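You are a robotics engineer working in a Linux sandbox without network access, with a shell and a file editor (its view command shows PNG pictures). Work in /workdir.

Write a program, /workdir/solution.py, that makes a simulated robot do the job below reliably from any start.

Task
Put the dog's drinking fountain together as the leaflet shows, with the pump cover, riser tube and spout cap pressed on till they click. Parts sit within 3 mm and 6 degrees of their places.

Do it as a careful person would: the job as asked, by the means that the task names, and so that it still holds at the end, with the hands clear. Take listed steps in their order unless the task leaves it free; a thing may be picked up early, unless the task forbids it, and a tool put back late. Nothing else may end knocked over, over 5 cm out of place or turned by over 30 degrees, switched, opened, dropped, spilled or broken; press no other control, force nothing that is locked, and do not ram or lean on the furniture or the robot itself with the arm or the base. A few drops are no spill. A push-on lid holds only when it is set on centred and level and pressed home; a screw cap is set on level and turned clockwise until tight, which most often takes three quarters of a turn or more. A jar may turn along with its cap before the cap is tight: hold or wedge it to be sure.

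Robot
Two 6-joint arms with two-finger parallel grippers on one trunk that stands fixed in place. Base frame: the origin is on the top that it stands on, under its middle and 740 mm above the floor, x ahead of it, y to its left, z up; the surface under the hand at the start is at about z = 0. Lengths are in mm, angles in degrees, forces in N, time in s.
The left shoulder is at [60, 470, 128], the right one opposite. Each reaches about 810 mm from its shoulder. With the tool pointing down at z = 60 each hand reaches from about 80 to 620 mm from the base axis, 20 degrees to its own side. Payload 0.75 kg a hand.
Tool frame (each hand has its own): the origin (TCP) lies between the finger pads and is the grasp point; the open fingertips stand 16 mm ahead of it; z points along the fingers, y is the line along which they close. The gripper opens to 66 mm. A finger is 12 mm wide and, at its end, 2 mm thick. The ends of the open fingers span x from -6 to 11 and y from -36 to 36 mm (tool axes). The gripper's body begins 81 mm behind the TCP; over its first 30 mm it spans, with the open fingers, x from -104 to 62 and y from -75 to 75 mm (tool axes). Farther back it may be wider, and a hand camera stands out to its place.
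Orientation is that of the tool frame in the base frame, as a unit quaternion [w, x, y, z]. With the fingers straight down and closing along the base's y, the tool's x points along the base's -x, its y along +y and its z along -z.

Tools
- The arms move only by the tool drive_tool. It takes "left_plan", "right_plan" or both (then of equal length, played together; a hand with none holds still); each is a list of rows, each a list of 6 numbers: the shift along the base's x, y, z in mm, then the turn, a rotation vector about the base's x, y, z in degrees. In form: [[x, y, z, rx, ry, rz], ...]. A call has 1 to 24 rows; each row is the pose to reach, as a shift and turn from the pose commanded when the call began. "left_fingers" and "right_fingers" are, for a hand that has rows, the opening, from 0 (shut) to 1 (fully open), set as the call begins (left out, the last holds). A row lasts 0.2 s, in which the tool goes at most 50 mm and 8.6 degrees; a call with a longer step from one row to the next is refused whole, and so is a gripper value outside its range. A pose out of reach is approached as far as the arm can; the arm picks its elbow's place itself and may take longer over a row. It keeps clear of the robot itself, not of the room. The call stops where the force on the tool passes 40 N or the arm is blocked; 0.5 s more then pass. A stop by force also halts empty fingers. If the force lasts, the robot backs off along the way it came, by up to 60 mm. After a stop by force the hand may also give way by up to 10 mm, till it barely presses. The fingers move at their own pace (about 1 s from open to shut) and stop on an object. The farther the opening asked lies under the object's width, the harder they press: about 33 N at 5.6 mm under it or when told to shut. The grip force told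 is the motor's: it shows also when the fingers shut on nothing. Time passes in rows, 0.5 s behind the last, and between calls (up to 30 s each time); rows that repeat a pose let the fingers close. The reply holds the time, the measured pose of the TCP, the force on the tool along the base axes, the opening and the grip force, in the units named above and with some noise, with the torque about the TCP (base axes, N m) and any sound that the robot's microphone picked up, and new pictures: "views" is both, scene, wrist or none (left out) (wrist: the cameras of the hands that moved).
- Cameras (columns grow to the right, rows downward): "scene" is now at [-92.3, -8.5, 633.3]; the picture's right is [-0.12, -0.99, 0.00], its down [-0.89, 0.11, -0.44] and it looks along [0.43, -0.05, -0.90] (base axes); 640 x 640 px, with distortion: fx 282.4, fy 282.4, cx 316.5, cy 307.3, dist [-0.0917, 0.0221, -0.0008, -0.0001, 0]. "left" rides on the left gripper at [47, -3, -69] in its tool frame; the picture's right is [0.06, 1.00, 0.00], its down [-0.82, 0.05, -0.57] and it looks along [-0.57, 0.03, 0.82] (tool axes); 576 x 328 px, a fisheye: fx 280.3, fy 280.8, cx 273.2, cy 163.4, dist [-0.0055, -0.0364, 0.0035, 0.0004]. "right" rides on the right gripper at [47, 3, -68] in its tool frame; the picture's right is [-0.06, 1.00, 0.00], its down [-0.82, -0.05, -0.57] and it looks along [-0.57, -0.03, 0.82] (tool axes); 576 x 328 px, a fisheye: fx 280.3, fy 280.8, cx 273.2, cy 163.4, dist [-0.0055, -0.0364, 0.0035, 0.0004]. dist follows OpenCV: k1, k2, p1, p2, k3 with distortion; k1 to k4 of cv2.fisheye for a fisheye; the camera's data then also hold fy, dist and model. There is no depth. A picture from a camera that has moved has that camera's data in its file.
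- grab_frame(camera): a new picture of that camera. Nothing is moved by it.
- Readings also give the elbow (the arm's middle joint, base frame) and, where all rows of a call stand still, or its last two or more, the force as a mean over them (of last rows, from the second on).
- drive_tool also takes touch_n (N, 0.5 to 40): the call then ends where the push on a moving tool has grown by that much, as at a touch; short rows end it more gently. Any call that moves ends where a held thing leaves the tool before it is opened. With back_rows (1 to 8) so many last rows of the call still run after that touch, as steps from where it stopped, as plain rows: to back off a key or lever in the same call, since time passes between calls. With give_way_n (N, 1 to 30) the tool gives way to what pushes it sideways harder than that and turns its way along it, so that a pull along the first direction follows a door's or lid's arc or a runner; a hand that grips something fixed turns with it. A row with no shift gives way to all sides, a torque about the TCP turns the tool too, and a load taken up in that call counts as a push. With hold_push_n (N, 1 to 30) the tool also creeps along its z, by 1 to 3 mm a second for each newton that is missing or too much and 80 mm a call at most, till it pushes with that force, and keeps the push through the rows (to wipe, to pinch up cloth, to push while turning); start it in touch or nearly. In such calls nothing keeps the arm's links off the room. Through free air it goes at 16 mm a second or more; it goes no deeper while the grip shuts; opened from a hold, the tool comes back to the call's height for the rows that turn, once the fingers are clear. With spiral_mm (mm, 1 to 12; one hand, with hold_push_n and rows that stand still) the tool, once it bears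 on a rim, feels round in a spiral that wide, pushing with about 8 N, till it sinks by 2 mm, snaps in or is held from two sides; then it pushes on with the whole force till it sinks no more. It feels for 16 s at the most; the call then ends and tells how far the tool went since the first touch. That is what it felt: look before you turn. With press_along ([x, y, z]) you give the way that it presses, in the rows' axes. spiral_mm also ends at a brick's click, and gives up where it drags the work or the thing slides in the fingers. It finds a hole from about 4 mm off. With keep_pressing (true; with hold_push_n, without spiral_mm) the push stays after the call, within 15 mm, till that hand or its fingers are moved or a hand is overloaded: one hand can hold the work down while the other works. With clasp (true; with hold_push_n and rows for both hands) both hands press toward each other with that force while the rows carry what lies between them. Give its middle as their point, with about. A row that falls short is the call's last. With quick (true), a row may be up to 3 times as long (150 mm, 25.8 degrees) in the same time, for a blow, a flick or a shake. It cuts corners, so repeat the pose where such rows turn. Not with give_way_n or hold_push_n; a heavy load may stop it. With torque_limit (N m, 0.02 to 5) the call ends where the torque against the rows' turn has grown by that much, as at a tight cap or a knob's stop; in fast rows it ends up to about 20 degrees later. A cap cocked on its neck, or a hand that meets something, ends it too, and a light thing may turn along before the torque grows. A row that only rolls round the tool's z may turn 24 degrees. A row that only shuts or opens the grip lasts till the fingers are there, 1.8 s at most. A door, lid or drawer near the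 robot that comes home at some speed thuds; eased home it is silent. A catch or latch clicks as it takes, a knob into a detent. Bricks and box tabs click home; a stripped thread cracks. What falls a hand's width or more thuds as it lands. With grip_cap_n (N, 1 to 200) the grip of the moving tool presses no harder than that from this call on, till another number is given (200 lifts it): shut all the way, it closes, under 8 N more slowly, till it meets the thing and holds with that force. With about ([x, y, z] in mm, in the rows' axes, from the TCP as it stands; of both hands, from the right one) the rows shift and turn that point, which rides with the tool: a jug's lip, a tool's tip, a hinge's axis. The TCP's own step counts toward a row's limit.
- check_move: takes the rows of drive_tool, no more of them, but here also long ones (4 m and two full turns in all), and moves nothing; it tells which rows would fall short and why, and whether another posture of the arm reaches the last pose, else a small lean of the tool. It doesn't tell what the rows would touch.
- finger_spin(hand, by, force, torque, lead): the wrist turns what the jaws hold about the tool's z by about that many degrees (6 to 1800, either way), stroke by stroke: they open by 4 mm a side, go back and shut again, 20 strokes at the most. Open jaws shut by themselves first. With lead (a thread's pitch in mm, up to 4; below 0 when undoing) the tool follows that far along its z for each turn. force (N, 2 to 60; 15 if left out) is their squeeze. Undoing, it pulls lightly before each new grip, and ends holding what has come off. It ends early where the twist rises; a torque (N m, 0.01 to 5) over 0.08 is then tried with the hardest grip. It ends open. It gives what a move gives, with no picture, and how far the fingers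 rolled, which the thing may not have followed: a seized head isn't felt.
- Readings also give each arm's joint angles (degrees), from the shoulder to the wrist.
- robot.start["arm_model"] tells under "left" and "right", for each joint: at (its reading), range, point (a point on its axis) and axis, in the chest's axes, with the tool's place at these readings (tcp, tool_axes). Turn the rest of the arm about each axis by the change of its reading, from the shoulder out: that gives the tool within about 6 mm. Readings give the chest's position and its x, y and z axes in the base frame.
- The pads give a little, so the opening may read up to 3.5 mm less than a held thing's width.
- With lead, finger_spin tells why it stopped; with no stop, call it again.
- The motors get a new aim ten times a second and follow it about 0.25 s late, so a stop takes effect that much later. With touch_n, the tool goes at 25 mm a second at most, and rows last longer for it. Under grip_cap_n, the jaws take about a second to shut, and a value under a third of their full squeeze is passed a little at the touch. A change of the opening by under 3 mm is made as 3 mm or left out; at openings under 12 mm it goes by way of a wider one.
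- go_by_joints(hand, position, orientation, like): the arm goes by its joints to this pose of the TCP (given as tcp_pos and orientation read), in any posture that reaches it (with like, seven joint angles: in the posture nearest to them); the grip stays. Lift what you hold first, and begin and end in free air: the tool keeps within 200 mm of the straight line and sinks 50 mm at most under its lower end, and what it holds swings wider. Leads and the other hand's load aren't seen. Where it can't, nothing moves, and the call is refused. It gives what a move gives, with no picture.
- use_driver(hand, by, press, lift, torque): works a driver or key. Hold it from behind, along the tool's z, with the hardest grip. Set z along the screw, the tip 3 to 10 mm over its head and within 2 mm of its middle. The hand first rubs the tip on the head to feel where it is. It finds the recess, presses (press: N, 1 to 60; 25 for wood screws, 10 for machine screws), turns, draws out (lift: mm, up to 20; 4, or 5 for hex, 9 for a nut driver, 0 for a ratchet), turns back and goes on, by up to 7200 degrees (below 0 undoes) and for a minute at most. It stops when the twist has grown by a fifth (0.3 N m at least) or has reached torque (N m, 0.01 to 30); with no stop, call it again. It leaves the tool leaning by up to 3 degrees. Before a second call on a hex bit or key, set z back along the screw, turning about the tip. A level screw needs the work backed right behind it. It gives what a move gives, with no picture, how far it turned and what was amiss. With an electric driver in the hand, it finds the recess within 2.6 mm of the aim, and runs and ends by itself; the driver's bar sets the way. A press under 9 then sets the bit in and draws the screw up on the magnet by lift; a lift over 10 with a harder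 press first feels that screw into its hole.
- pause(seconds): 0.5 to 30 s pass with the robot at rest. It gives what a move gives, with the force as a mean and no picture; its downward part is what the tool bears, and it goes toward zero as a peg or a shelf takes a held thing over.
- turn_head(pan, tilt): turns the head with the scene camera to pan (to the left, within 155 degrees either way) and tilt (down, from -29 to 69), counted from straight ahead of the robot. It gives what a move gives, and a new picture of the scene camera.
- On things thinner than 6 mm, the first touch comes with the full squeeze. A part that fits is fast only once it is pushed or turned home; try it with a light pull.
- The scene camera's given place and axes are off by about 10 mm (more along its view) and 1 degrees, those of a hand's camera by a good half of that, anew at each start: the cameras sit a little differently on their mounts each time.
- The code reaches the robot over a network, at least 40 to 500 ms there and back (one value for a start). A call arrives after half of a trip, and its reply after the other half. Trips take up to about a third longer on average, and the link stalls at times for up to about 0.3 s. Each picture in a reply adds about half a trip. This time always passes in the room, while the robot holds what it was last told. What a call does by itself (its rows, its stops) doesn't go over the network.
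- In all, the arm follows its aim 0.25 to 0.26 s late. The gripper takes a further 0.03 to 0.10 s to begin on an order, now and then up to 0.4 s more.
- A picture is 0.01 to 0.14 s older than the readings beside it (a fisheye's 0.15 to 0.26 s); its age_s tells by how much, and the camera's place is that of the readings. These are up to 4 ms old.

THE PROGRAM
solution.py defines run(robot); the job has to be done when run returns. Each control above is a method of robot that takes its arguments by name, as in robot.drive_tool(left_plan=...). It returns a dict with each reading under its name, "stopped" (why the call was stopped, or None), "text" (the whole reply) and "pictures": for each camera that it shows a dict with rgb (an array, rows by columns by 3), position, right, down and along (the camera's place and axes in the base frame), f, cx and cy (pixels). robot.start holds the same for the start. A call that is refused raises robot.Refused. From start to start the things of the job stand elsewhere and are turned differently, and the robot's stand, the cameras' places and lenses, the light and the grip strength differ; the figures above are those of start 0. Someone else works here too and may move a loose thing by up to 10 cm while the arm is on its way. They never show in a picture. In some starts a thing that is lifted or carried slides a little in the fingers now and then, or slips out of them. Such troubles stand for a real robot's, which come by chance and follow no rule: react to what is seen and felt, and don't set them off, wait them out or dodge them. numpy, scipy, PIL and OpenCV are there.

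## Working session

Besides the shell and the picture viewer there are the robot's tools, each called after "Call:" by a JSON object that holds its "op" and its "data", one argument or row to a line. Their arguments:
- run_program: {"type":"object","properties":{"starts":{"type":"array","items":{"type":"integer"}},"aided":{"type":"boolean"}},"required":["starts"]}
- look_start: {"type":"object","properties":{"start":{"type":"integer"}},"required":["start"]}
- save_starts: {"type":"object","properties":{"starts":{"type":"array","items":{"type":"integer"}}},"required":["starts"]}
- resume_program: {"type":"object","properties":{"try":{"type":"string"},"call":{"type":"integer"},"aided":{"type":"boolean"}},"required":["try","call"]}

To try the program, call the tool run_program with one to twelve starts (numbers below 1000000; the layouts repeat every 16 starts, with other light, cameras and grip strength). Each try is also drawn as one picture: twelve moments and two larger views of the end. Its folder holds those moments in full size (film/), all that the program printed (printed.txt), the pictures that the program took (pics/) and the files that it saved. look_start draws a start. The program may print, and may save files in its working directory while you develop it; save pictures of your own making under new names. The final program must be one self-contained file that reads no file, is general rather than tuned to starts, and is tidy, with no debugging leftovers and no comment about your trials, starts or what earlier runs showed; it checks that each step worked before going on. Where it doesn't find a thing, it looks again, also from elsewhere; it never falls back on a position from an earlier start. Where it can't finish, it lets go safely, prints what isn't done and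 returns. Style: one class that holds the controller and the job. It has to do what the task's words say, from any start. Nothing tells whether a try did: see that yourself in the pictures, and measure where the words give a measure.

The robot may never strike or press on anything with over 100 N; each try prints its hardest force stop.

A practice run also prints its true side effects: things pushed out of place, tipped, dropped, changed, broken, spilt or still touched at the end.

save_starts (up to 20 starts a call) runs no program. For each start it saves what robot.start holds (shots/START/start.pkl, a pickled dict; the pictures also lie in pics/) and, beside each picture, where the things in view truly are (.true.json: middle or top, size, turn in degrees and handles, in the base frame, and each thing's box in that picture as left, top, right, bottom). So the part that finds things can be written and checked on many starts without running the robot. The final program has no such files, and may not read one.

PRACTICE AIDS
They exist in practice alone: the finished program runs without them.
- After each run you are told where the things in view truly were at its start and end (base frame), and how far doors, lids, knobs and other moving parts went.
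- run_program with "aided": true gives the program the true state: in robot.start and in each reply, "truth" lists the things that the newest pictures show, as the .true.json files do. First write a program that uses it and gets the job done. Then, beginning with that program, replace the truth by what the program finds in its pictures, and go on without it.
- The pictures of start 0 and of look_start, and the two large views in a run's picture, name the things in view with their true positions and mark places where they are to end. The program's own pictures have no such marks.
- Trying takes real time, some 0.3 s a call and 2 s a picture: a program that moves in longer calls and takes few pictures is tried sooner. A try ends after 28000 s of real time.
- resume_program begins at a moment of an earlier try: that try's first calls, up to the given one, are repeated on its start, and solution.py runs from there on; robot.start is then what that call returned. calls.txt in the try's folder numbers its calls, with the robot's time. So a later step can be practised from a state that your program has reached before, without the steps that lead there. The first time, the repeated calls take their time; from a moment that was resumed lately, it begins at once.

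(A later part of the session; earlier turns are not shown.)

```bash
cd /workdir; cat src/d_map.py
```

```text
# ------------------------------------------------------------------------------ the job

CELL = 4.0
TABLE = np.stack(np.meshgrid(np.arange(-120, 780, CELL), np.arange(-720, 720, CELL), indexing="ij"), -1)
# Where the right hand looks at the table from: x, y, z, yaw, tilt.  The left hand mirrors it.
SURVEY = [(300, -300, 230, 60, 10), (430, -270, 230, 90, 0), (330, -240, 200, 100, -10),
          (140, -250, 220, 80, 0), (200, -300, 230, -10, 0), (260, -420, 230, 10, 0)]
PARKING = (250, -470, 220, 0, 0)
TILTS = np.arange(-55.0, 56, 5)
# The line from a hand's camera that passes just under its fingertips.
SIGHT = unit(np.array([-0.33, 0.0, 1.0]))
SAFE_GAP, RELAY_COST, ATTEMPTS = 22.0, 4.0, 14


def lift_off(part):
    """How far above its grip the open hand is clear of a part and has a good view of it."""
    return max(part.height - part.grip_height + 18, 40)


def entry_height(step):
    """How far above its seat a part is clear of the fountain."""
    return max(BASIN.height - step.seat, step.depth) + 14


def carry(picks, puts, further=0.0):
    """The cheapest pair of stances with the same hand and the same grip."""
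    plans = [SimpleNamespace(cost=pick.cost + puts[grip].cost + further, pick=pick, put=puts[grip])
             for grip, pick in picks.items() if grip in puts]
    return min(plans, key=lambda plan: plan.cost, default=SimpleNamespace(cost=np.inf))


def station(hand, x, y, z, yaw, tilt):
    side = 1 if hand == "right" else -1
    return np.array([x, side * y, z], float), facing(side * yaw, tilt)


def given_pose(picture):
    left, _, right = np.linalg.svd(np.c_[picture["right"], picture["down"], picture["along"]])
    return np.array(picture["position"], float), left @ right


def new_thing(part, pose, seated=False):
    """A part at rest.  While it stands upright, every sighting refines its place."""
    return SimpleNamespace(part=part, position=pose[0], rotation=pose[1], expected=pose[0], seated=seated,
                           spread=np.array([40, 40, 2.0 if pose[0][2] else 0.05]))


def pose_of(thing):
    return thing.position, thing.rotation


def extent(thing):
    """The column that a thing takes up: x, y, radius, top."""
    part, axis = thing.part, thing.rotation[:, 2]
    half, slant = part.height / 2, np.hypot(axis[0], axis[1])
    x, y, z = thing.position + half * axis
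    return x, y, np.hypot(part.radius, slant * half), z + abs(axis[2]) * half + slant * part.radius


def levelled(part, pose, like, eye):
    """A pose slid along the line of sight until the part's waist is as high as in another pose."""
    waist, wanted = [place + part.waist * axes[:, 2] - eye for place, axes in (pose, like)]
    return pose[0] + waist * (wanted[2] / waist[2] - 1), pose[1]


def level_shifts(reach, step):
    """A grid of shifts along the table."""
    steps = np.arange(-(reach // step), reach // step + 1) * step
    shifts = np.stack(np.meshgrid(steps, steps, [0.0]), -1).reshape(-1, 3)
    return shifts[aside(shifts) <= reach]


def aside(offset):
    """The length of an offset's level part."""
    return np.hypot(offset[..., 0], offset[..., 1])


class Mishap(Exception):
    """Something did not go as planned."""


class FountainJob:
    """The controller and the job."""

    def __init__(self, robot):
        self.robot = robot
        self.reply, self.readings = robot.start, dict(robot.start)
        self.errors = {camera: np.zeros(20) for camera in HANDS + ("scene",)}
        self.mount = {hand: relative(self.read_pose(hand), given_pose(robot.start["pictures"][hand]))
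                      for hand in HANDS}
        self.command = {hand: self.joints(hand) for hand in HANDS}
        self.load, self.parked = dict.fromkeys(HANDS), dict.fromkeys(HANDS, False)
        self.things, self.sightings, self.leaflet = [], [], None
        self.pocket, self.lost_at, self.blocked = np.array([POCKET_OFFSET, 0, 0]), None, []
        self.clicks, self.done, self.random = 0, 0, np.random.default_rng(0)
        self.recent, self.misplaced = [], False

    # ---- readings and pictures

    def take(self, reply):
        """Keep a reply's readings, and count the push fits that snap home or pop off."""
        self.reply = reply
        self.readings.update(reply)
        heard = str(reply.get("heard"))
        self.clicks = max(self.clicks + heard.count("snap") + heard.count("click") - heard.count("pop"), 0)
        return reply

    def read_pose(self, hand):
        w, x, y, z = self.readings[hand + "_orientation"]
        return (np.array(self.readings[hand + "_tcp_pos"], float),
                Rotation.from_quat([x, y, z, w]).as_matrix())

    def joints(self, hand):
        return joints_for(hand, self.read_pose(hand))

    def tool(self, hand):
        return true_tool_pose(hand, self.joints(hand), self.errors[hand])

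    def opening(self, hand):
        return self.readings[hand + "_opening"]

    def push(self, hand):
        return self.readings[hand + "_force"][2]

    def shot(self, camera, reply):
        """A reply's picture with all that is needed to place and search it."""
        lens = reply["pictures"][camera]
        shot = SimpleNamespace(camera=camera, lens=lens, rgb=lens["rgb"], tone=tone_of(lens["rgb"]))
        if camera == "scene":
            position, rotation = given_pose(lens)
            shot.state, shot.opening = np.r_[position, rotation.ravel()], None
        else:
            shot.state, shot.opening = self.joints(camera), self.opening(camera)
        return self.mask(shot)

    def mask(self, shot):
        shot.open = open_view(shot.lens, shot.rgb.shape, self.mount.get(shot.camera), shot.opening)
        shot.colours = colours_of(shot.rgb, shot.open)
        shot.filled = tone_of(fill_vanes(shot.rgb, shot.colours["red"] * shot.open))
        return shot

    def camera_poses(self, camera, states, errors):
        if camera == "scene":
            given = states[..., :3], states[..., 3:].reshape(states.shape[:-1] + (3, 3))
            return compose(given, (errors[14:17], turn(errors[17:])))
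        return compose(true_tool_pose(camera, states, errors), self.mount[camera])

    def eye(self, shot):
        return self.camera_poses(shot.camera, shot.state, self.errors[shot.camera])

    # ---- the map of the table

    def calibrate(self):
        """Fit the errors of arms and cameras, and the places of the things, to all sightings."""
        things = list({id(seen.thing): seen.thing for seen in self.sightings}.values())
        column = {id(thing): 60 + 3 * i for i, thing in enumerate(things)}
        spread = np.concatenate([ARM_SPREAD, ARM_SPREAD, HEAD_SPREAD] + [t.spread for t in things])
        for tolerance in (400, 100, 12, 12, 12):
            now = np.concatenate(list(self.errors.values()) + [t.position - t.expected for t in things])
            normal, push = np.diag(spread ** -2), -now / spread ** 2
            for i, camera in enumerate(self.errors):
                group = [seen for seen in self.sightings if seen.camera == camera]
                for seen, miss, slopes in zip(group, *self.misses(camera, group)):
                    first = column[id(seen.thing)]
                    index = np.r_[20 * i:20 * i + 20, first:first + 3]
                    weighted = slopes.T / (1 + miss @ miss / tolerance)
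                    normal[np.ix_(index, index)] += weighted @ slopes
                    push[index] -= weighted @ miss
            change = np.linalg.solve(normal, push)
            for camera, step in zip(self.errors, change[:60].reshape(3, 20)):
                self.errors[camera] = self.errors[camera] + step
            for thing, step in zip(things, change[60:].reshape(-1, 3)):
                thing.position = thing.position + step

    def misses(self, camera, group):
        """How far one camera's sightings lie from the map, in their spreads, and the slopes."""
        if not group:
            return [], []
        states, places, positions, rotations, roots, offsets = map(np.array, zip(
            *[(s.state, s.thing.position, *s.fit.pose, s.fit.root, s.fit.offset) for s in group]))

        def miss(change):
            eyes, axes = self.camera_poses(camera, states, self.errors[camera] + change[:20])
            poses = np.einsum("nji,nj->ni", axes, places + change[20:] - eyes), axes.swapaxes(1, 2)
            return np.einsum("nij,nj->ni", roots, pose_change((positions, rotations), poses) - offsets)

        now = miss(np.zeros(23))
        return now, np.stack([(miss(1e-3 * step) - now) * 1e3 for step in np.eye(23)], -1)

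    def screens(self, shot, ignoring=None):
        """The things that may hide others in a picture, posed in its camera's frame."""
        eye = self.eye(shot)
        poses = [(t.part, relative(eye, pose_of(t))) for t in self.things if t is not ignoring]
        load = self.load.get(shot.camera)
        if load is not None and load is not ignoring:
            poses.append((load.part, relative(self.mount[shot.camera], load.pose)))
        return poses

    def evidence(self, shots, part):
        """For each cell of the table, how much the pictures look as if the part stood there."""
        radius, bottom, top = part.core
        span = int((radius + 22) / CELL)
        distance = CELL * np.hypot(*np.mgrid[-span:span + 1, -span:span + 1])
        kernels = [distance <= radius, (distance > radius + 10) & (distance <= radius + 22)]
        kernels = [(kernel / kernel.sum()).astype(np.float32) for kernel in kernels]
        coloured, visible = np.zeros((2,) + TABLE.shape[:2], np.float32)
        for shot in shots:
            position, rotation = self.eye(shot)
            for height in (bottom, top):
                cells = np.dstack([TABLE, np.full(TABLE.shape[:2], height)])
                pixels = project(shot.lens, ((cells - position) @ rotation).astype(np.float32))
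                weight = sample(shot.open, pixels) * self.unscreened(position, cells, part)
                coloured += weight * (sample(shot.colours[part.colour], pixels) > 127)
                visible += weight
        core, ring = [cv2.filter2D(coloured, -1, kernel) / (cv2.filter2D(visible, -1, kernel) + 0.3)
                      for kernel in kernels]
        return (core - ring) * self.standing_room(TABLE, 0.6 * part.radius)

    def unscreened(self, eye, points, part):
        """Which points are not hidden behind the basin or the leaflet."""
        rays, clear = eye - points, np.ones(points.shape[:-1], bool)
        for basin in self.find_all(BASIN) if part is not BASIN else []:
            offset = basin.position[:2] - points[..., :2]
            share = np.clip((offset * rays[..., :2]).sum(-1) / ((rays[..., :2] ** 2).sum(-1) + 1e-6),
                            0, (BASIN.height - points[..., 2]) / rays[..., 2])
            clear &= np.linalg.norm(offset - share[..., None] * rays[..., :2], axis=-1) > BASIN.radius
        if self.leaflet is not None:
            for share in np.linspace(0.0, 0.7, 8):
                clear &= self.leaflet_distance(points + share * rays) > 0
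        return clear

    def leaflet_distance(self, points):
        x, y, z = np.moveaxis((points - self.leaflet[0]) @ self.leaflet[1], -1, 0)
        slope = np.radians(LEAFLET_LEAN)
        return np.maximum.reduce([z * np.sin(slope) - x * np.cos(slope), x - LEAFLET_DEPTH,
                                  np.abs(y) - LEAFLET_WIDTH / 2, z - LEAFLET_HEIGHT])

    def ground(self, places):
        """The height of what a part would rest on at these places: the table, or the fountain."""
        top = self.wide_parts()[-1]
        level = BASIN_FLOOR if top.part is BASIN else top.position[2] + POCKET_FLOOR
        return np.where(self.in_basin(places), level, 0.0)

    def standing_room(self, places, room):
        """Which places (x, y) are on the table and have this much room from all that is known."""
        free = (np.abs(places[..., 0] - 340) < 370) & (np.abs(places[..., 1]) < 620)
        for x, y, radius, _ in [*COLUMNS, *map(extent, self.things)]:
            free &= np.hypot(places[..., 0] - x, places[..., 1] - y) > radius + room
        if self.leaflet is not None:
            free &= self.leaflet_distance(np.insert(places, 2, 0, axis=-1)) > room
        return free

    def candidates(self, shots, part, count):
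        """The likeliest places of a part on the table, with their evidence."""
        evidence, found = self.evidence(shots, part), []
        while len(found) < count and evidence.max() > 0.1:
            place = TABLE[np.unravel_index(evidence.argmax(), evidence.shape)]
            found.append((np.r_[place, 0.0], evidence.max()))
            evidence[np.linalg.norm(TABLE - place, axis=2) < part.radius + 20] = 0
        return found

    def shows(self, shot, thing):
        """Whether a picture should show enough of a thing to measure it."""
        pose = relative(self.eye(shot), pose_of(thing))
        points, _, share = visible_outline(shot, thing.part, pose, self.screens(shot, thing))
        return share > 0.3 or (thing.part.wide and len(points) > 70 and aside(pose[0]) < 150)

    def sight(self, shot, thing, reach=5.0, doubt=0.7, least_colour=0.15):
        """Measure a thing in a picture, within reach of its place and doubt of its axis."""
        if not self.shows(shot, thing):
            return None
        eye, screens = self.eye(shot), self.screens(shot, thing)
        spread = np.diag([reach ** 2] * 3 + [doubt ** 2] * 2)
        spread[:3, :3] -= np.outer(eye[1][2], eye[1][2]) * max(reach ** 2 - (3 * doubt) ** 2, 0)
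        for part in (BASIN, RIM) if thing.part is BASIN else (thing.part,):
            fit = fit_outline(shot, part, relative(eye, pose_of(thing)), screens, reach,
                              np.linalg.inv(spread), rough=doubt > 2)
            if fit and fit.support > 0.48 - 0.12 * part.rough and (part.wide or fit.colour >= least_colour):
                pose = compose(eye, fit.pose)
                return SimpleNamespace(camera=shot.camera, state=shot.state, thing=thing, fit=fit, pose=pose,
                                       level=levelled(part, pose, pose_of(thing), eye[0]))
        return None

    def find_all(self, part):
        return [thing for thing in self.things if thing.part is part]

    def in_basin(self, places):
        return aside(places - self.find_all(BASIN)[0].position) < BASIN.radius - 6

    def fountain(self):
        """The basin and what is in it."""
        return [thing for thing in self.things
                if thing.part is BASIN or (self.in_basin(thing.position) and thing.position[2] > 1)]

    def wide_parts(self):
        """The parts that tell where the fountain is, from the bottom up."""
        return self.find_all(BASIN) + [thing for thing in self.things if thing.seated and thing.part.wide]

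    def forget(self, thing):
        self.things = [other for other in self.things if other is not thing]

    def move(self, thing, position):
        """Note that a thing has moved sideways; the fountain moves as a whole."""
        shift = (position - thing.position) * [1, 1, 0]
        for thing in self.fountain() if thing.seated or thing.part is BASIN else [thing]:
            before = SimpleNamespace(**vars(thing))
            for seen in self.sightings:
                seen.thing = before if seen.thing is thing else seen.thing
            thing.position, thing.expected = thing.position + shift, thing.expected + shift

    def observe(self, shot, thing):
        """Measure a thing in a new picture and refine the map by it.  Tell whether it is there."""
        tipped = lean(pose_of(thing)) > 1
        seen = self.sight(shot, thing, 5.0, 4.0 if tipped else 0.7)
        self.note("observe", thing, seen, shot)
        if seen and tipped:
            thing.position, thing.rotation = seen.level
        elif seen:
            if aside(seen.level[0] - thing.position) > (5 if thing.seated else 3):
                self.move(thing, seen.level[0])
            self.sightings.append(seen)
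            self.calibrate()
        return seen is not None

    def discover(self, shots, part):
        """Put the best supported place of an upright part on the map, if there is one."""
        best = 0.0, None, []
        for place, evidence in self.candidates(shots, part, 4):
            thing = new_thing(part, upright(place))
            seen = [s for s in (self.sight(shot, thing, 12.0) for shot in shots) if s]
            if seen:
                thing.position = np.median([s.pose[0] for s in seen], 0) * [1, 1, 0]
                seen = [s for s in seen if np.linalg.norm(s.pose[0] - thing.position) < 6]
                merit = evidence * sum(s.fit.support - 0.35 for s in seen)
                best = max(best, (merit, thing, seen), key=lambda entry: entry[0])
        if best[1] is not None:
            self.things.append(best[1])
            self.sightings += best[2]

    def likely_rests(self, shots, part, place, reach):
        """For each way to rest, the part's likeliest pose near a place; the best first."""
        places = place + level_shifts(reach, 2.0)
        places = places[self.leaflet_distance(places) > part.radius]
        for twin in self.find_all(part):
            places = places[aside(places - twin.position) > part.radius]
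        places[:, 2] = self.ground(places)
        eyes, middle, found = [self.eye(shot) for shot in shots], np.median(places, 0), []
        for pitch, heading in part.rests[:1] if part.wide else part.rests:
            pose, merit = resting(part, middle, pitch, heading), 0
            for shot, eye in zip(shots, eyes):
                shifts, seen = (places - middle) @ eye[1], relative(eye, pose)
                core = project(shot.lens, core_points(part, seen) + shifts[:, None])
                merit = merit + (outline_merit(shot, part, seen, [], shifts, 2.0)
                                 + sample(shot.colours[part.colour], core).mean(1) / 128)
            found.append((merit.max(), (pose[0] + places[merit.argmax()] - middle, pose[1])))
        return [pose for _, pose in sorted(found, key=lambda entry: -entry[0])]

    def identify(self, shots, part, poses):
        """Put a part on the map with that one of these poses which all pictures bear out best."""
        best = 0.0, None
        for pose in poses:
            thing = new_thing(part, pose)
            seen = [self.sight(shot, thing, 5.0, 1.0 if lean(pose) % 180 < 1 else 6.0) for shot in shots]
            if all(seen) and np.linalg.norm(seen[0].level[0] - seen[-1].level[0]) < 8:
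                merit = sum((s.fit.support - 0.35) * (0.5 + s.fit.colour) * s.fit.length ** 0.5 for s in seen)
                self.note("guess", merit, pose, seen)
                if lean(pose) % 180 < 1:
                    pose = np.r_[np.mean([s.level[0][:2] for s in seen], 0), pose[0][2]], pose[1]
                else:
                    pose = changed(pose, np.mean([pose_change(pose, s.level) for s in seen], 0))
                best = max(best, (merit * (1.1 if lean(pose) < 1 else 1), pose), key=lambda entry: entry[0])
        if best[1] is None:
            return None
        self.things.append(new_thing(part, best[1]))
        return self.things[-1]

    def find_pocket(self, shot):
        """Find a free pocket of the tray by the holes in its floor.  Tell whether there is one."""
        tray, eye, yaws = self.find_all(TRAY)[0], self.eye(shot), np.arange(0, 360, 0.25)
        holes = POCKET_HOLES + [POCKET_OFFSET, 0, POCKET_FLOOR]
        ring = np.array([(0, 0, 0), (3.8, 0, 0), (-3.8, 0, 0), (0, 3.8, 0), (0, -3.8, 0)])
        points = tray.position + (holes + ring[:, None])[:, None] @ spin(2, yaws).swapaxes(1, 2)
        pixels = project(shot.lens, (points - eye[0]) @ eye[1])
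        values, shown = sample(shot.tone[..., 1].copy(), pixels), sample(shot.open, pixels).min(0)
        merit = (np.clip(values[1:].min(0) - values[0], 0, 20) * shown).sum(1)
        self.note("pocket", yaws[merit.argmax()], merit.max(), np.roll(merit, 720)[merit.argmax()], np.median(merit))
        if merit.max() < 60:
            return False
        self.pocket = spin(2, yaws[merit.argmax()])[:, 0] * POCKET_OFFSET
        for other in self.find_all(FILTER):
            if other.seated:
                other.position = tray.position - self.pocket + POCKET_FLOOR * UP
        return True

    def find_leaflet(self, shots):
        """Place the leaflet by its pale margin: roughly in the last picture, finely in all."""
        slope = np.array([np.tan(np.radians(LEAFLET_LEAN)), 0, 1])
        inside = [(0, y, 0) + 5 * slope for y in np.linspace(-200, 200, 21)]
        outside = [(-7, y, 0) for y in np.linspace(-200, 200, 21)]
        for side in (-1, 1):
            for height in np.linspace(10, 130, 8):
                inside.append((0, side * (LEAFLET_WIDTH / 2 - 5), 0) + height * slope)
                outside.append((0, side * (LEAFLET_WIDTH / 2 + 7), 0) + height * slope)
        middle = np.array([540.0, 0, 0])
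        for group, reach, step in ((shots[-1:], (160, 400), 4), (shots, (20, 20), 2)):
            shifts = np.meshgrid(*[np.arange(-r, r + 1, step) for r in reach], [0])
            places, best = middle + np.stack(shifts, -1).reshape(-1, 1, 3), -np.inf
            for yaw in np.arange(-12, 13, step / 2):
                merit, points = 0, places + np.vstack([inside, outside]) @ spin(2, yaw).T
                for shot in group:
                    position, rotation = self.eye(shot)
                    pixels = project(shot.lens, (points - position) @ rotation)
                    pale, dark = np.split(sample(shot.tone[..., 2].copy(), pixels), 2, 1)
                    shown = np.multiply(*np.split(sample(shot.open, pixels), 2, 1))
                    merit = merit + (np.clip(pale - dark, -30, 60) * shown).sum(1)
                if merit.max() > best:
                    best, middle = merit.max(), places[merit.argmax(), 0]
                    self.leaflet = middle, spin(2, yaw)

    def build_map(self, shots):
        """Calibrate on the big parts, each picture searched by itself; then find the rest."""
        self.things, self.leaflet = [], None
        for hand in HANDS:
            own = [shot for shot in shots if shot.camera == hand]
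            self.mount[hand] = fit_mount(own[0].lens, np.mean([shot.tone for shot in own], 0),
                                         self.mount[hand], own[-1].opening)
            for shot in own:
                self.mask(shot)
        for part in (BASIN, TRAY, LID):
            for place, _ in self.candidates(shots, part, 1):
                self.things.append(new_thing(part, upright(place)))
        for reach, doubt in ((45.0, 4.0), (20.0, 2.1), (6.0, 1.0)):
            seen = (self.sight(shot, thing, reach, doubt) for shot in shots for thing in self.things)
            self.sightings = [s for s in seen if s]
            self.calibrate()
        self.find_leaflet(shots)
        for part in (CAP, IMPELLER, FOAM, FILTER, FILTER, RISER, COVER, PUMP):
            self.discover(shots, part)
        self.calibrate()
```

```bash
cd /workdir; cat src/e_motion.py
```

```text
    # ---- moving

    def joints_to(self, hand, pose):
        """The joint readings at which the fingers truly have this pose."""
        joints = wanted = joints_for(hand, pose)
        for _ in range(5):
            joints = joints + wanted - joints_for(hand, true_tool_pose(hand, joints, self.errors[hand]))
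        return joints

    def drive(self, hand, commands, **options):
        """Command joint angles, row by row.  Tell whether all rows were played."""
        path = [self.command[hand]]
        for joints in commands:
            start, end = tool_pose(hand, path[-1]), tool_pose(hand, joints)
            length = max(np.linalg.norm(end[0] - start[0]) / 44,
                         np.linalg.norm(turn_between(start[1], end[1])) / 7.2)
            path += list(np.linspace(path[-1], joints, int(length) + 2)[1:])
        for first in range(1, len(path), 18):
            start = tool_pose(hand, self.command[hand])
            positions, rotations = tool_pose(hand, np.array(path[first:first + 18]))
            rows = np.c_[positions - start[0], turn_between(start[1], rotations)]
            reply = self.take(self.robot.drive_tool(**{hand + "_plan": rows.tolist()}, **options))
            stopped = reply["stopped"] or any("out of reach" in key for key in reply)
            self.command[hand] = self.joints(hand) if stopped else path[first:first + 18][-1]
            if self.load[hand] and self.opening(hand) < self.load[hand].part.width - 9:
                self.lose(hand)
            if stopped:
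                return False
        return True

    def lose(self, hand):
        """Note where the held part has left the fingers."""
        name, self.lost_at = self.load[hand].part.name, self.load_pose(hand)[0]
        self.load[hand] = None
        raise Mishap(f"the {name} slipped out of the fingers")

    def load_pose(self, hand):
        return compose(self.tool(hand), self.load[hand].pose)

    def lead(self, hand):
        """How far each joint's command is ahead of it, as far as friction can explain that."""
        return np.clip(self.command[hand] - self.joints(hand), -PLAY, PLAY)

    def follow(self, hand, path):
        """Go along joint readings in free air, each command ahead by what friction takes."""
        before, lead, commands = self.joints(hand), self.lead(hand), []
        for joints in path:
            way = np.sign(joints - before) * (np.abs(joints - before) > 0.08 * PLAY + 0.02)
            lead = np.where(way != 0, way * np.maximum(way * lead, 0.6 * PLAY), lead)
            commands.append(joints + lead)
            before = joints
        done = self.drive(hand, commands + commands[-1:])
        self.command[hand] = self.joints(hand) + self.lead(hand)
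        return done

    def shares(self, start, end, pace):
        """How far along a move each row lies, eased at both ends."""
        length = max(np.linalg.norm(end[0] - start[0]) / pace,
                     np.linalg.norm(turn_between(start[1], end[1])) * 6 / pace)
        even = np.linspace(0, 1, int(1.3 * length) + 2)[1:]
        return 0.4 * even + 0.6 * (1 - np.cos(np.pi * even)) / 2

    def line(self, hand, pose, pace=30.0):
        """Move the fingers straight to a pose, by at most pace a row."""
        start = self.tool(hand)
        shares = self.shares(start, pose, pace)[:, None]
        poses = (start[0] + shares * (pose[0] - start[0]),
                 turn(shares * turn_between(start[1], pose[1])) @ start[1])
        return self.follow(hand, self.joints_to(hand, poses))

    def swing(self, hand, pose):
        """Move to a pose with all joints turning evenly."""
        start, end = self.joints(hand), self.joints_to(hand, pose)
        pace = 40.0 if self.load[hand] is None else 28.0
        count = int(1.3 * max(np.abs(end - start).max() * 6,
                              np.linalg.norm(pose[0] - self.tool(hand)[0]) * 1.1) / pace) + 2
        even = np.linspace(0, 1, count)[1:, None]
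        return self.follow(hand, start + (0.4 * even + 0.3 * (1 - np.cos(np.pi * even))) * (end - start))

    def miss(self, hand, pose, point):
        """How far a point that rides with the tool lies from where a pose puts it."""
        return compose(self.tool(hand), upright(point))[0] - compose(pose, upright(point))[0]

    def slopes(self, hand, point):
        """How a point that rides with the tool shifts, and the tool turns, with each joint (6 x 6)."""
        nudged = self.joints(hand) + 0.01 * np.vstack([np.zeros(6), np.eye(6)])
        places, rotations = compose(true_tool_pose(hand, nudged, self.errors[hand]), upright(point))
        return 100 * np.c_[places[1:] - places[0], turn_between(rotations[0], rotations[1:])].T

    def steer(self, hand, point, shift, turning=(0, 0, 0)):
        """The change of command for a small shift; while the shoulder sticks, the others stand in."""
        slopes, others = self.slopes(hand, point), [0, 2, 3, 4, 5]
        change = np.linalg.solve(slopes, np.r_[shift, turning])
        if abs(self.lead(hand)[1] + change[1]) < 0.9 * PLAY[1]:
            slopes[3:] *= 0.5
            change[others] += np.linalg.lstsq(slopes[:, others], slopes[:, 1] * change[1], rcond=None)[0]
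        return change

    def nudge(self, hand, pose, point, drop, slack=0.0):
        """Take one step down, steering back what a point is off sideways by more than slack."""
        miss = self.miss(hand, pose, point)
        shift = np.r_[-unit(miss[:2]) * np.clip(0.8 * (aside(miss) - slack), 0, 3), -drop]
        turning = 0.25 * turn_between(self.tool(hand)[1], pose[1])
        done = self.drive(hand, [self.command[hand] + self.steer(hand, point, shift, turning)])
        self.note("step", hand, self.miss(hand, pose, point), self.push(hand), drop)
        return done

    def descend(self, hand, pose, point, height, slack=0.0):
        """Creep down until a point that rides with the tool is this high above a pose.

        Every step goes down, so that friction keeps each joint on one side of its play.
        Tell whether it got there.
        """
        lowest, stalled = np.inf, 0.0
        while (above := self.miss(hand, pose, point)[2]) > height + 0.8:
            if above < lowest - 1:
                lowest, stalled = above, 0.0
            drop = np.clip(0.65 * (above - height), 1.5, 5.0)
            if self.push(hand) > 15 or stalled > (4 if self.push(hand) > 7.5 else 14):
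                return False
            if not self.nudge(hand, pose, point, drop, slack):
                return False
            stalled += drop
        return True

    def wiggle(self, hand, point):
        """Circle a little, keeping the push, so that a part slides off a chamfer."""
        circle = spin(2, np.arange(0, 450, 45))[:, :, 0] * 2.5
        self.drive(hand, [self.command[hand] + self.steer(hand, point, shift) for shift in circle]
                   + [self.command[hand]])

    def press(self, hand, point, clicks):
        """Push a point that rides with the tool straight down, ever harder, until so many have clicked."""
        joints, start, slopes = self.joints(hand), self.tool(hand), self.slopes(hand, point)
        force, back = 8.0, np.zeros(6)
        while self.clicks < clicks and force < 45:
            done = self.drive(hand, [joints - force * np.degrees(slopes[2]) / 1000 / STIFFNESS + back] * 2)
            miss = self.miss(hand, start, point)
            self.note("press", force, miss, turn_between(start[1], self.tool(hand)[1]))
            if not done or miss[2] < -4.5:
                break
            back -= np.linalg.solve(slopes, np.r_[1.5 * miss[:2], np.zeros(4)])
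            force += 4 if self.push(hand) < 28 else 2
        self.relax(hand)

    def relax(self, hand):
        """Stop pushing on whatever the hand has met."""
        self.drive(hand, [self.joints(hand)] * 2)

    def set_fingers(self, hand, opening):
        opening = min(opening, 66.0)
        rows = 2 + int(min(abs(opening - self.opening(hand)), 60) / 20)
        self.drive(hand, [self.command[hand]] * rows, **{hand + "_fingers": opening / 66})

    def look(self, hand):
        self.drive(hand, [self.command[hand]], views="wrist")
        return self.shot(hand, self.reply)

    def overview(self, pan=0.0, tilt=57.0):
        return self.shot("scene", self.take(self.robot.turn_head(pan=pan, tilt=tilt)))

    # ---- planning

    def clearance(self, hand, joints, opening, load=None, over=None):
        """The least gap between arm and surroundings at each of these joint readings (n, 6).

        Things that stand under the place `over` are left out, except for the basin's wall:
        the whole hand has to be on the fingers' side of it, or above it.
        """
        position, rotation = true_tool_pose(hand, joints, self.errors[hand])
        body = body_points()
        points = np.vstack([body, finger_points(opening)])
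        if load is not None:
            rim = spin(2, np.arange(0, 360, 20))[:, :, 0] * load.part.radius
            rim = np.vstack([rim, rim / 2, rim + (0 if load.part.wide else load.part.height) * UP])
            points = np.vstack([points, rim @ load.pose[1].T + load.pose[0]])
        read, read_axes = tool_pose(hand, joints)
        from_pole = aside(read[:, None] + points @ read_axes.swapaxes(1, 2)).min(1)
        points = position[:, None] + points @ rotation.swapaxes(1, 2)
        wrist = position - HAND * rotation[..., 2]
        elbow = SHOULDER[hand] + UPPER_ARM * (
            spin(2, joints[:, 0]) @ spin(1, joints[:, 1] + ELBOW_KINK - 90))[..., 0]
        forearm = wrist[:, None] + (elbow - wrist)[:, None] * np.linspace(0.15, 1, 6)[:, None]
        bulk = np.r_[np.zeros(points.shape[1]), np.full(6, 42.0)]
        points = np.concatenate([points, forearm], 1)
        rings = [(x, y, -1e3, radius + 5, top) for x, y, radius, top in COLUMNS]
        for thing in self.things:
            x, y, radius, top = extent(thing)
            if thing.part is BASIN:
                within = 1e3 * self.in_basin(position)[:, None]
                rings += [(x, y, within - 1e3 + 99, radius + within, top), (x, y, within - 1e3 + 88, radius, 75)]
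            elif over is None or np.hypot(x - over[0], y - over[1]) > radius:
                rings.append((x, y, -1e3, radius, top))
        gap = np.full(points.shape[:2], np.inf) if self.leaflet is None else self.leaflet_distance(points) - 8
        gap[:, :len(body)] = np.minimum(gap, points[..., 2])[:, :len(body)]
        for x, y, inner, outer, top in rings:
            radius = np.hypot(points[..., 0] - x, points[..., 1] - y)
            beside, above = np.maximum(radius - outer, inner - radius), points[..., 2] - top
            gap = np.minimum(gap, np.where((beside > 0) & (above > 0), np.hypot(beside, above),
                                           np.maximum(beside, above)))
        return np.minimum((gap - bulk).min(1), np.maximum(2 * (from_pole - POLE_ROOM), -2))

    def route(self, hand, goal):
        """The safest low way from above the hand to above a goal: its least gap and its corners."""
        start, load = self.tool(hand), self.load[hand]

        def stand_off(pose):
            """Next to the head's pole, the hand has to come and go straight."""
            return [(pose[0] + 60 * unit(pose[0] * [1, 1, 0]), pose[1])] if aside(pose[0]) < 125 else []

        def judge(first, last, *via):
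            corners = [first, *stand_off(first), *via, *stand_off(last), last]
            joints = np.array([self.joints_to(hand, pose) for pose in corners])
            path = np.linspace(joints[:-1], joints[1:], 28, axis=1)
            gaps = self.clearance(hand, path.reshape(-1, 6), self.opening(hand), load).reshape(-1, 28)
            risk = (np.maximum(SAFE_GAP + 4 - gaps, 0) ** 2).mean(1)
            length = np.abs(np.diff(joints, axis=0)).max(1)
            return SimpleNamespace(corners=corners, gap=gaps.min() - min(gaps[0, 0], 0),
                                   risk=risk @ (length + 5) / 60)

        lowest = BASIN.height + 20 + (16 if load is None else max(load.pose[0][2], 16))
        best = None
        for height in np.arange(lowest, 300, 18):
            way = judge(*[self.highest(hand, pose, height) for pose in (start, goal)])
            best = way if best is None or way.risk < 0.9 * best.risk else best
            if best.risk < 1:
                return best
        first, last = [self.highest(hand, pose, 230) for pose in (start, goal)]
        ends = [self.joints_to(hand, pose) for pose in (first, last)]
        between = ends[0] + self.random.random((80, 1)) * (ends[1] - ends[0])
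        positions, rotations = true_tool_pose(hand, between, self.errors[hand])
        positions[:, :2] += self.random.normal(0, 100, (80, 2))
        positions[:, 2] = self.random.uniform(140, 290, 80)
        rotations = spin(2, self.random.normal(0, 25, 80)) @ rotations
        usable = within_range(self.joints_to(hand, (positions, rotations)))
        for via in zip(positions[usable], rotations[usable]):
            way = judge(first, last, via)
            best = way if way.risk < 0.7 * best.risk - 3 else best
        return best

    def highest(self, hand, pose, height):
        """The pose raised to this height, or as far towards it as the arm reaches."""
        lifts = np.linspace(0, max(height - pose[0][2], 0), 24)
        poses = pose[0] + np.outer(lifts, UP), np.tile(pose[1], (24, 1, 1))
        reached = np.logical_and.accumulate(within_range(self.joints_to(hand, poses)))
        return raised(pose, lifts[max(reached.sum() - 1, 0)])

    def go_over(self, hand, pose):
        """Go up, across and down to a pose."""
        now = self.tool(hand)
        if aside(pose[0] - now[0]) < 12 and np.linalg.norm(turn_between(pose[1], now[1])) < 12:
            done = self.line(hand, raised(now, pose[0][2] + 8 - now[0][2]), 15) and self.line(hand, pose, 10)
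        else:
            way = self.route(hand, pose)
            self.note("route", way)
            if way.gap < -3:
                raise Mishap(f"the {hand} hand has no clear way")
            done = way.corners[0][0][2] < now[0][2] + 3 or self.line(hand, way.corners[0])
            for corner in way.corners[1:]:
                done = done and self.swing(hand, corner)
            done = done and self.line(hand, pose)
        if not done:
            raise Mishap(f"the {hand} hand was stopped on its way")

    def back_off(self, hand):
        """Stop pushing and lift the hand, edging away from the head's pole if that is in the way."""
        self.relax(hand)
        for _ in range(3):
            if self.line(hand, self.highest(hand, self.tool(hand), 200), 20):
                return
            position, rotation = self.tool(hand)
            self.line(hand, (position + 5 * unit(position * [1, 1, 0]) + 3 * UP, rotation))

    def park(self, *hands):
        for hand in hands:
            if not self.parked[hand]:
                self.go_over(hand, station(hand, *PARKING))
                self.parked[hand] = True

    def travel(self, hand, pose):
        """Take a hand to a pose, with the other one out of its way."""
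        self.park(HANDS[hand == "left"])
        self.parked[hand] = False
        self.go_over(hand, pose)

    def awkwardness(self, hand, pose, yaws, tilts, gap):
        """The cost of tool poses: little room, a twisted wrist, or a way that was blocked before."""
        twist = (yaws - heading_of(pose[0].mean(0) - SHOULDER[hand]) + 180) % 360 - 180
        cost = np.maximum(SAFE_GAP - gap, 0) ** 2 / 25 + (twist / 70) ** 2 + np.abs(tilts) / 12
        for position, rotation in self.blocked:
            angle = np.linalg.norm(turn_between(rotation, pose[1]), axis=1)
            cost += 10 * np.exp(-(angle / 30) ** 2) * (np.linalg.norm(pose[0] - position, axis=1) < 50)
        return np.where(gap > 0, cost, np.inf)

    def viewpoints(self, hand, place, distance):
        """Tool poses from which a hand's camera sees a place, each with its cost and line of sight."""
        yaws, tilts = [grid.ravel() for grid in np.meshgrid(np.arange(0.0, 360, 15), (-15.0, 0, 15, 30))]
        rotations = facing(yaws, tilts)
        eyes = place - distance * rotations @ SIGHT
        pose = eyes - rotations @ self.mount[hand][0], rotations
        joints, basin = self.joints_to(hand, pose), self.find_all(BASIN)[0].position
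        gap = self.clearance(hand, joints, 66.0) - 12
        gap[~within_range(joints) | hidden(BASIN.profile, eyes - basin, place - basin)] = 0
        cost = self.awkwardness(hand, pose, yaws, tilts, gap) + self.random.random(len(gap))
        return [SimpleNamespace(hand=hand, cost=cost[i], pose=(pose[0][i], rotations[i]),
                                line=place - eyes[i]) for i in np.flatnonzero(np.isfinite(cost))]

    def look_at(self, place, distance, hands=HANDS, count=1):
        """Take pictures of a place with one hand's camera, each from another side."""
        views, shots = [view for hand in hands for view in self.viewpoints(hand, place, distance)], []
        while views and len(shots) < count:
            best = min(views, key=lambda view: view.cost)
            views = [view for view in views
                     if view.hand == best.hand and angle_between(view.line, best.line) > 22]
            if self.opening(best.hand) < 60:
                self.set_fingers(best.hand, 66)
            self.travel(best.hand, best.pose)
            shots.append(self.look(best.hand))
        return shots

    def stances(self, part, pose, turning, lift, most_tilt=90, roll=0.0):
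        """The best way to hold a part with this pose, for each hand and angle to the part's axis.

        Fingers that are rolled sideways tip the part along as they close.
        """
        pitch, found = 5 * round(lean(pose) / 5), {}
        if 25 < pitch < 155:
            yaws, pitches = heading_of(pose[1][:, 2]) + np.array([0, 180]), np.array([pitch, -pitch])
        else:
            yaws, pitches = np.arange(0.0, 360, 5), 180 * round(pitch / 180)
        tilts = TILTS[np.abs(TILTS) <= most_tilt]
        yaws, pitches, tilts = [grid.ravel() for grid in np.broadcast_arrays(yaws, pitches, tilts[:, None])]
        tool = grip_pose(part, pose, yaws, tilts, turning, roll)
        for hand in HANDS:
            joints, gap = self.joints_to(hand, tool), np.zeros(len(yaws))
            usable = within_range(joints) & within_range(self.joints_to(hand, raised(tool, lift)))
            if usable.any():
                gap[usable] = self.clearance(hand, joints[usable], min(part.width + 24, 66),
                                             over=pose[0] + part.waist * pose[1][:, 2])
            cost = self.awkwardness(hand, tool, yaws, tilts, gap) + abs(roll) / 3
            for i in np.argsort(cost)[:np.isfinite(cost).sum()]:
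                found.setdefault((hand, (pitches[i] + tilts[i]) % 360),
                                 SimpleNamespace(cost=cost[i], yaw=yaws[i], tilt=tilts[i], roll=roll,
                                                 pose=pose, hand=hand, turning=turning))
        return found

    def free_spots(self, part, origin):
        """Places on the table to put a part down at, well apart and the handiest first."""
        places = TABLE[::4, ::4].reshape(-1, 2)
        room = np.hypot(part.radius, part.height / 2)
        places = places[self.standing_room(places, room + 14) & (np.abs(places[:, 1]) < 480) & (places[:, 0] > 30)]
        roomy = sum(self.standing_room(places, room + margin) for margin in (25, 40, 55, 70))
        places = np.insert(places, 2, 0, axis=1)
        far = np.array([np.linalg.norm(places - SHOULDER[hand], axis=1) for hand in HANDS])
        nearest = np.argmin([np.linalg.norm(origin - SHOULDER[hand]) for hand in HANDS])
        rank = (np.maximum(far[[nearest, 1]] - 470, 0).sum(0) / 15 - 1.5 * roomy
                + np.maximum(260 - far.min(0), 0) / 15 + aside(places - origin) / 150)
        spots = []
        while len(spots) < 8 and np.isfinite(rank).any():
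            spots.append(places[rank.argmin()])
            rank[aside(places - spots[-1]) < 45] = np.inf
        return spots

    def seat_stances(self, step):
        return self.stances(step.part, upright(self.seat_of(step)), False, entry_height(step), step.tilt)

    def relay(self, step, picks, origin, turning):
        """The best carry to a spot on the table, counting what is then left to do from there."""
        part, ends, plans = step.part, self.seat_stances(step), []
        for spot in self.free_spots(part, origin):
            stand = self.stances(part, upright(spot), turning, lift_off(part))
            onward = min(carry(stand, ends).cost, 60)
            plans.append(carry(picks, stand, onward))
            if turning:
                for heading in range(0, 360, 30):
                    lying = self.stances(part, resting(part, spot, 90, heading), True, lift_off(part))
                    plans.append(carry(picks, lying, onward + carry(lying, stand, 3 * RELAY_COST).cost))
                inverted = self.stances(part, resting(part, spot, 180, 0), True, lift_off(part))
                plans.append(carry(picks, inverted, onward + 100))
        return min(plans + [carry({}, {})], key=lambda plan: plan.cost)

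    def plan(self, thing, step):
        """How to bring a thing on: to its seat, or first to a handier spot or pose on the table."""
        part, turning = thing.part, lean(pose_of(thing)) > 25
        picks = self.stances(part, pose_of(thing), turning, lift_off(part))
        best = carry({} if turning else picks, self.seat_stances(step))
        best.relay = False
        if best.cost > RELAY_COST:
            for roll in (-15.0, 15.0) if part.grip_height > 20 and not turning else ():
                rolled = self.stances(part, pose_of(thing), False, lift_off(part), roll=roll)
                picks.update({grip: stance for grip, stance in rolled.items()
                              if grip not in picks or stance.cost < picks[grip].cost})
            self.forget(thing)
            other = self.relay(step, picks, thing.position, turning)
            self.things.append(thing)
            if other.cost + RELAY_COST < best.cost:
                best, other.relay = other, True
        if not np.isfinite(best.cost):
            self.give_up_on(thing, "cannot be reached")
        return best
```

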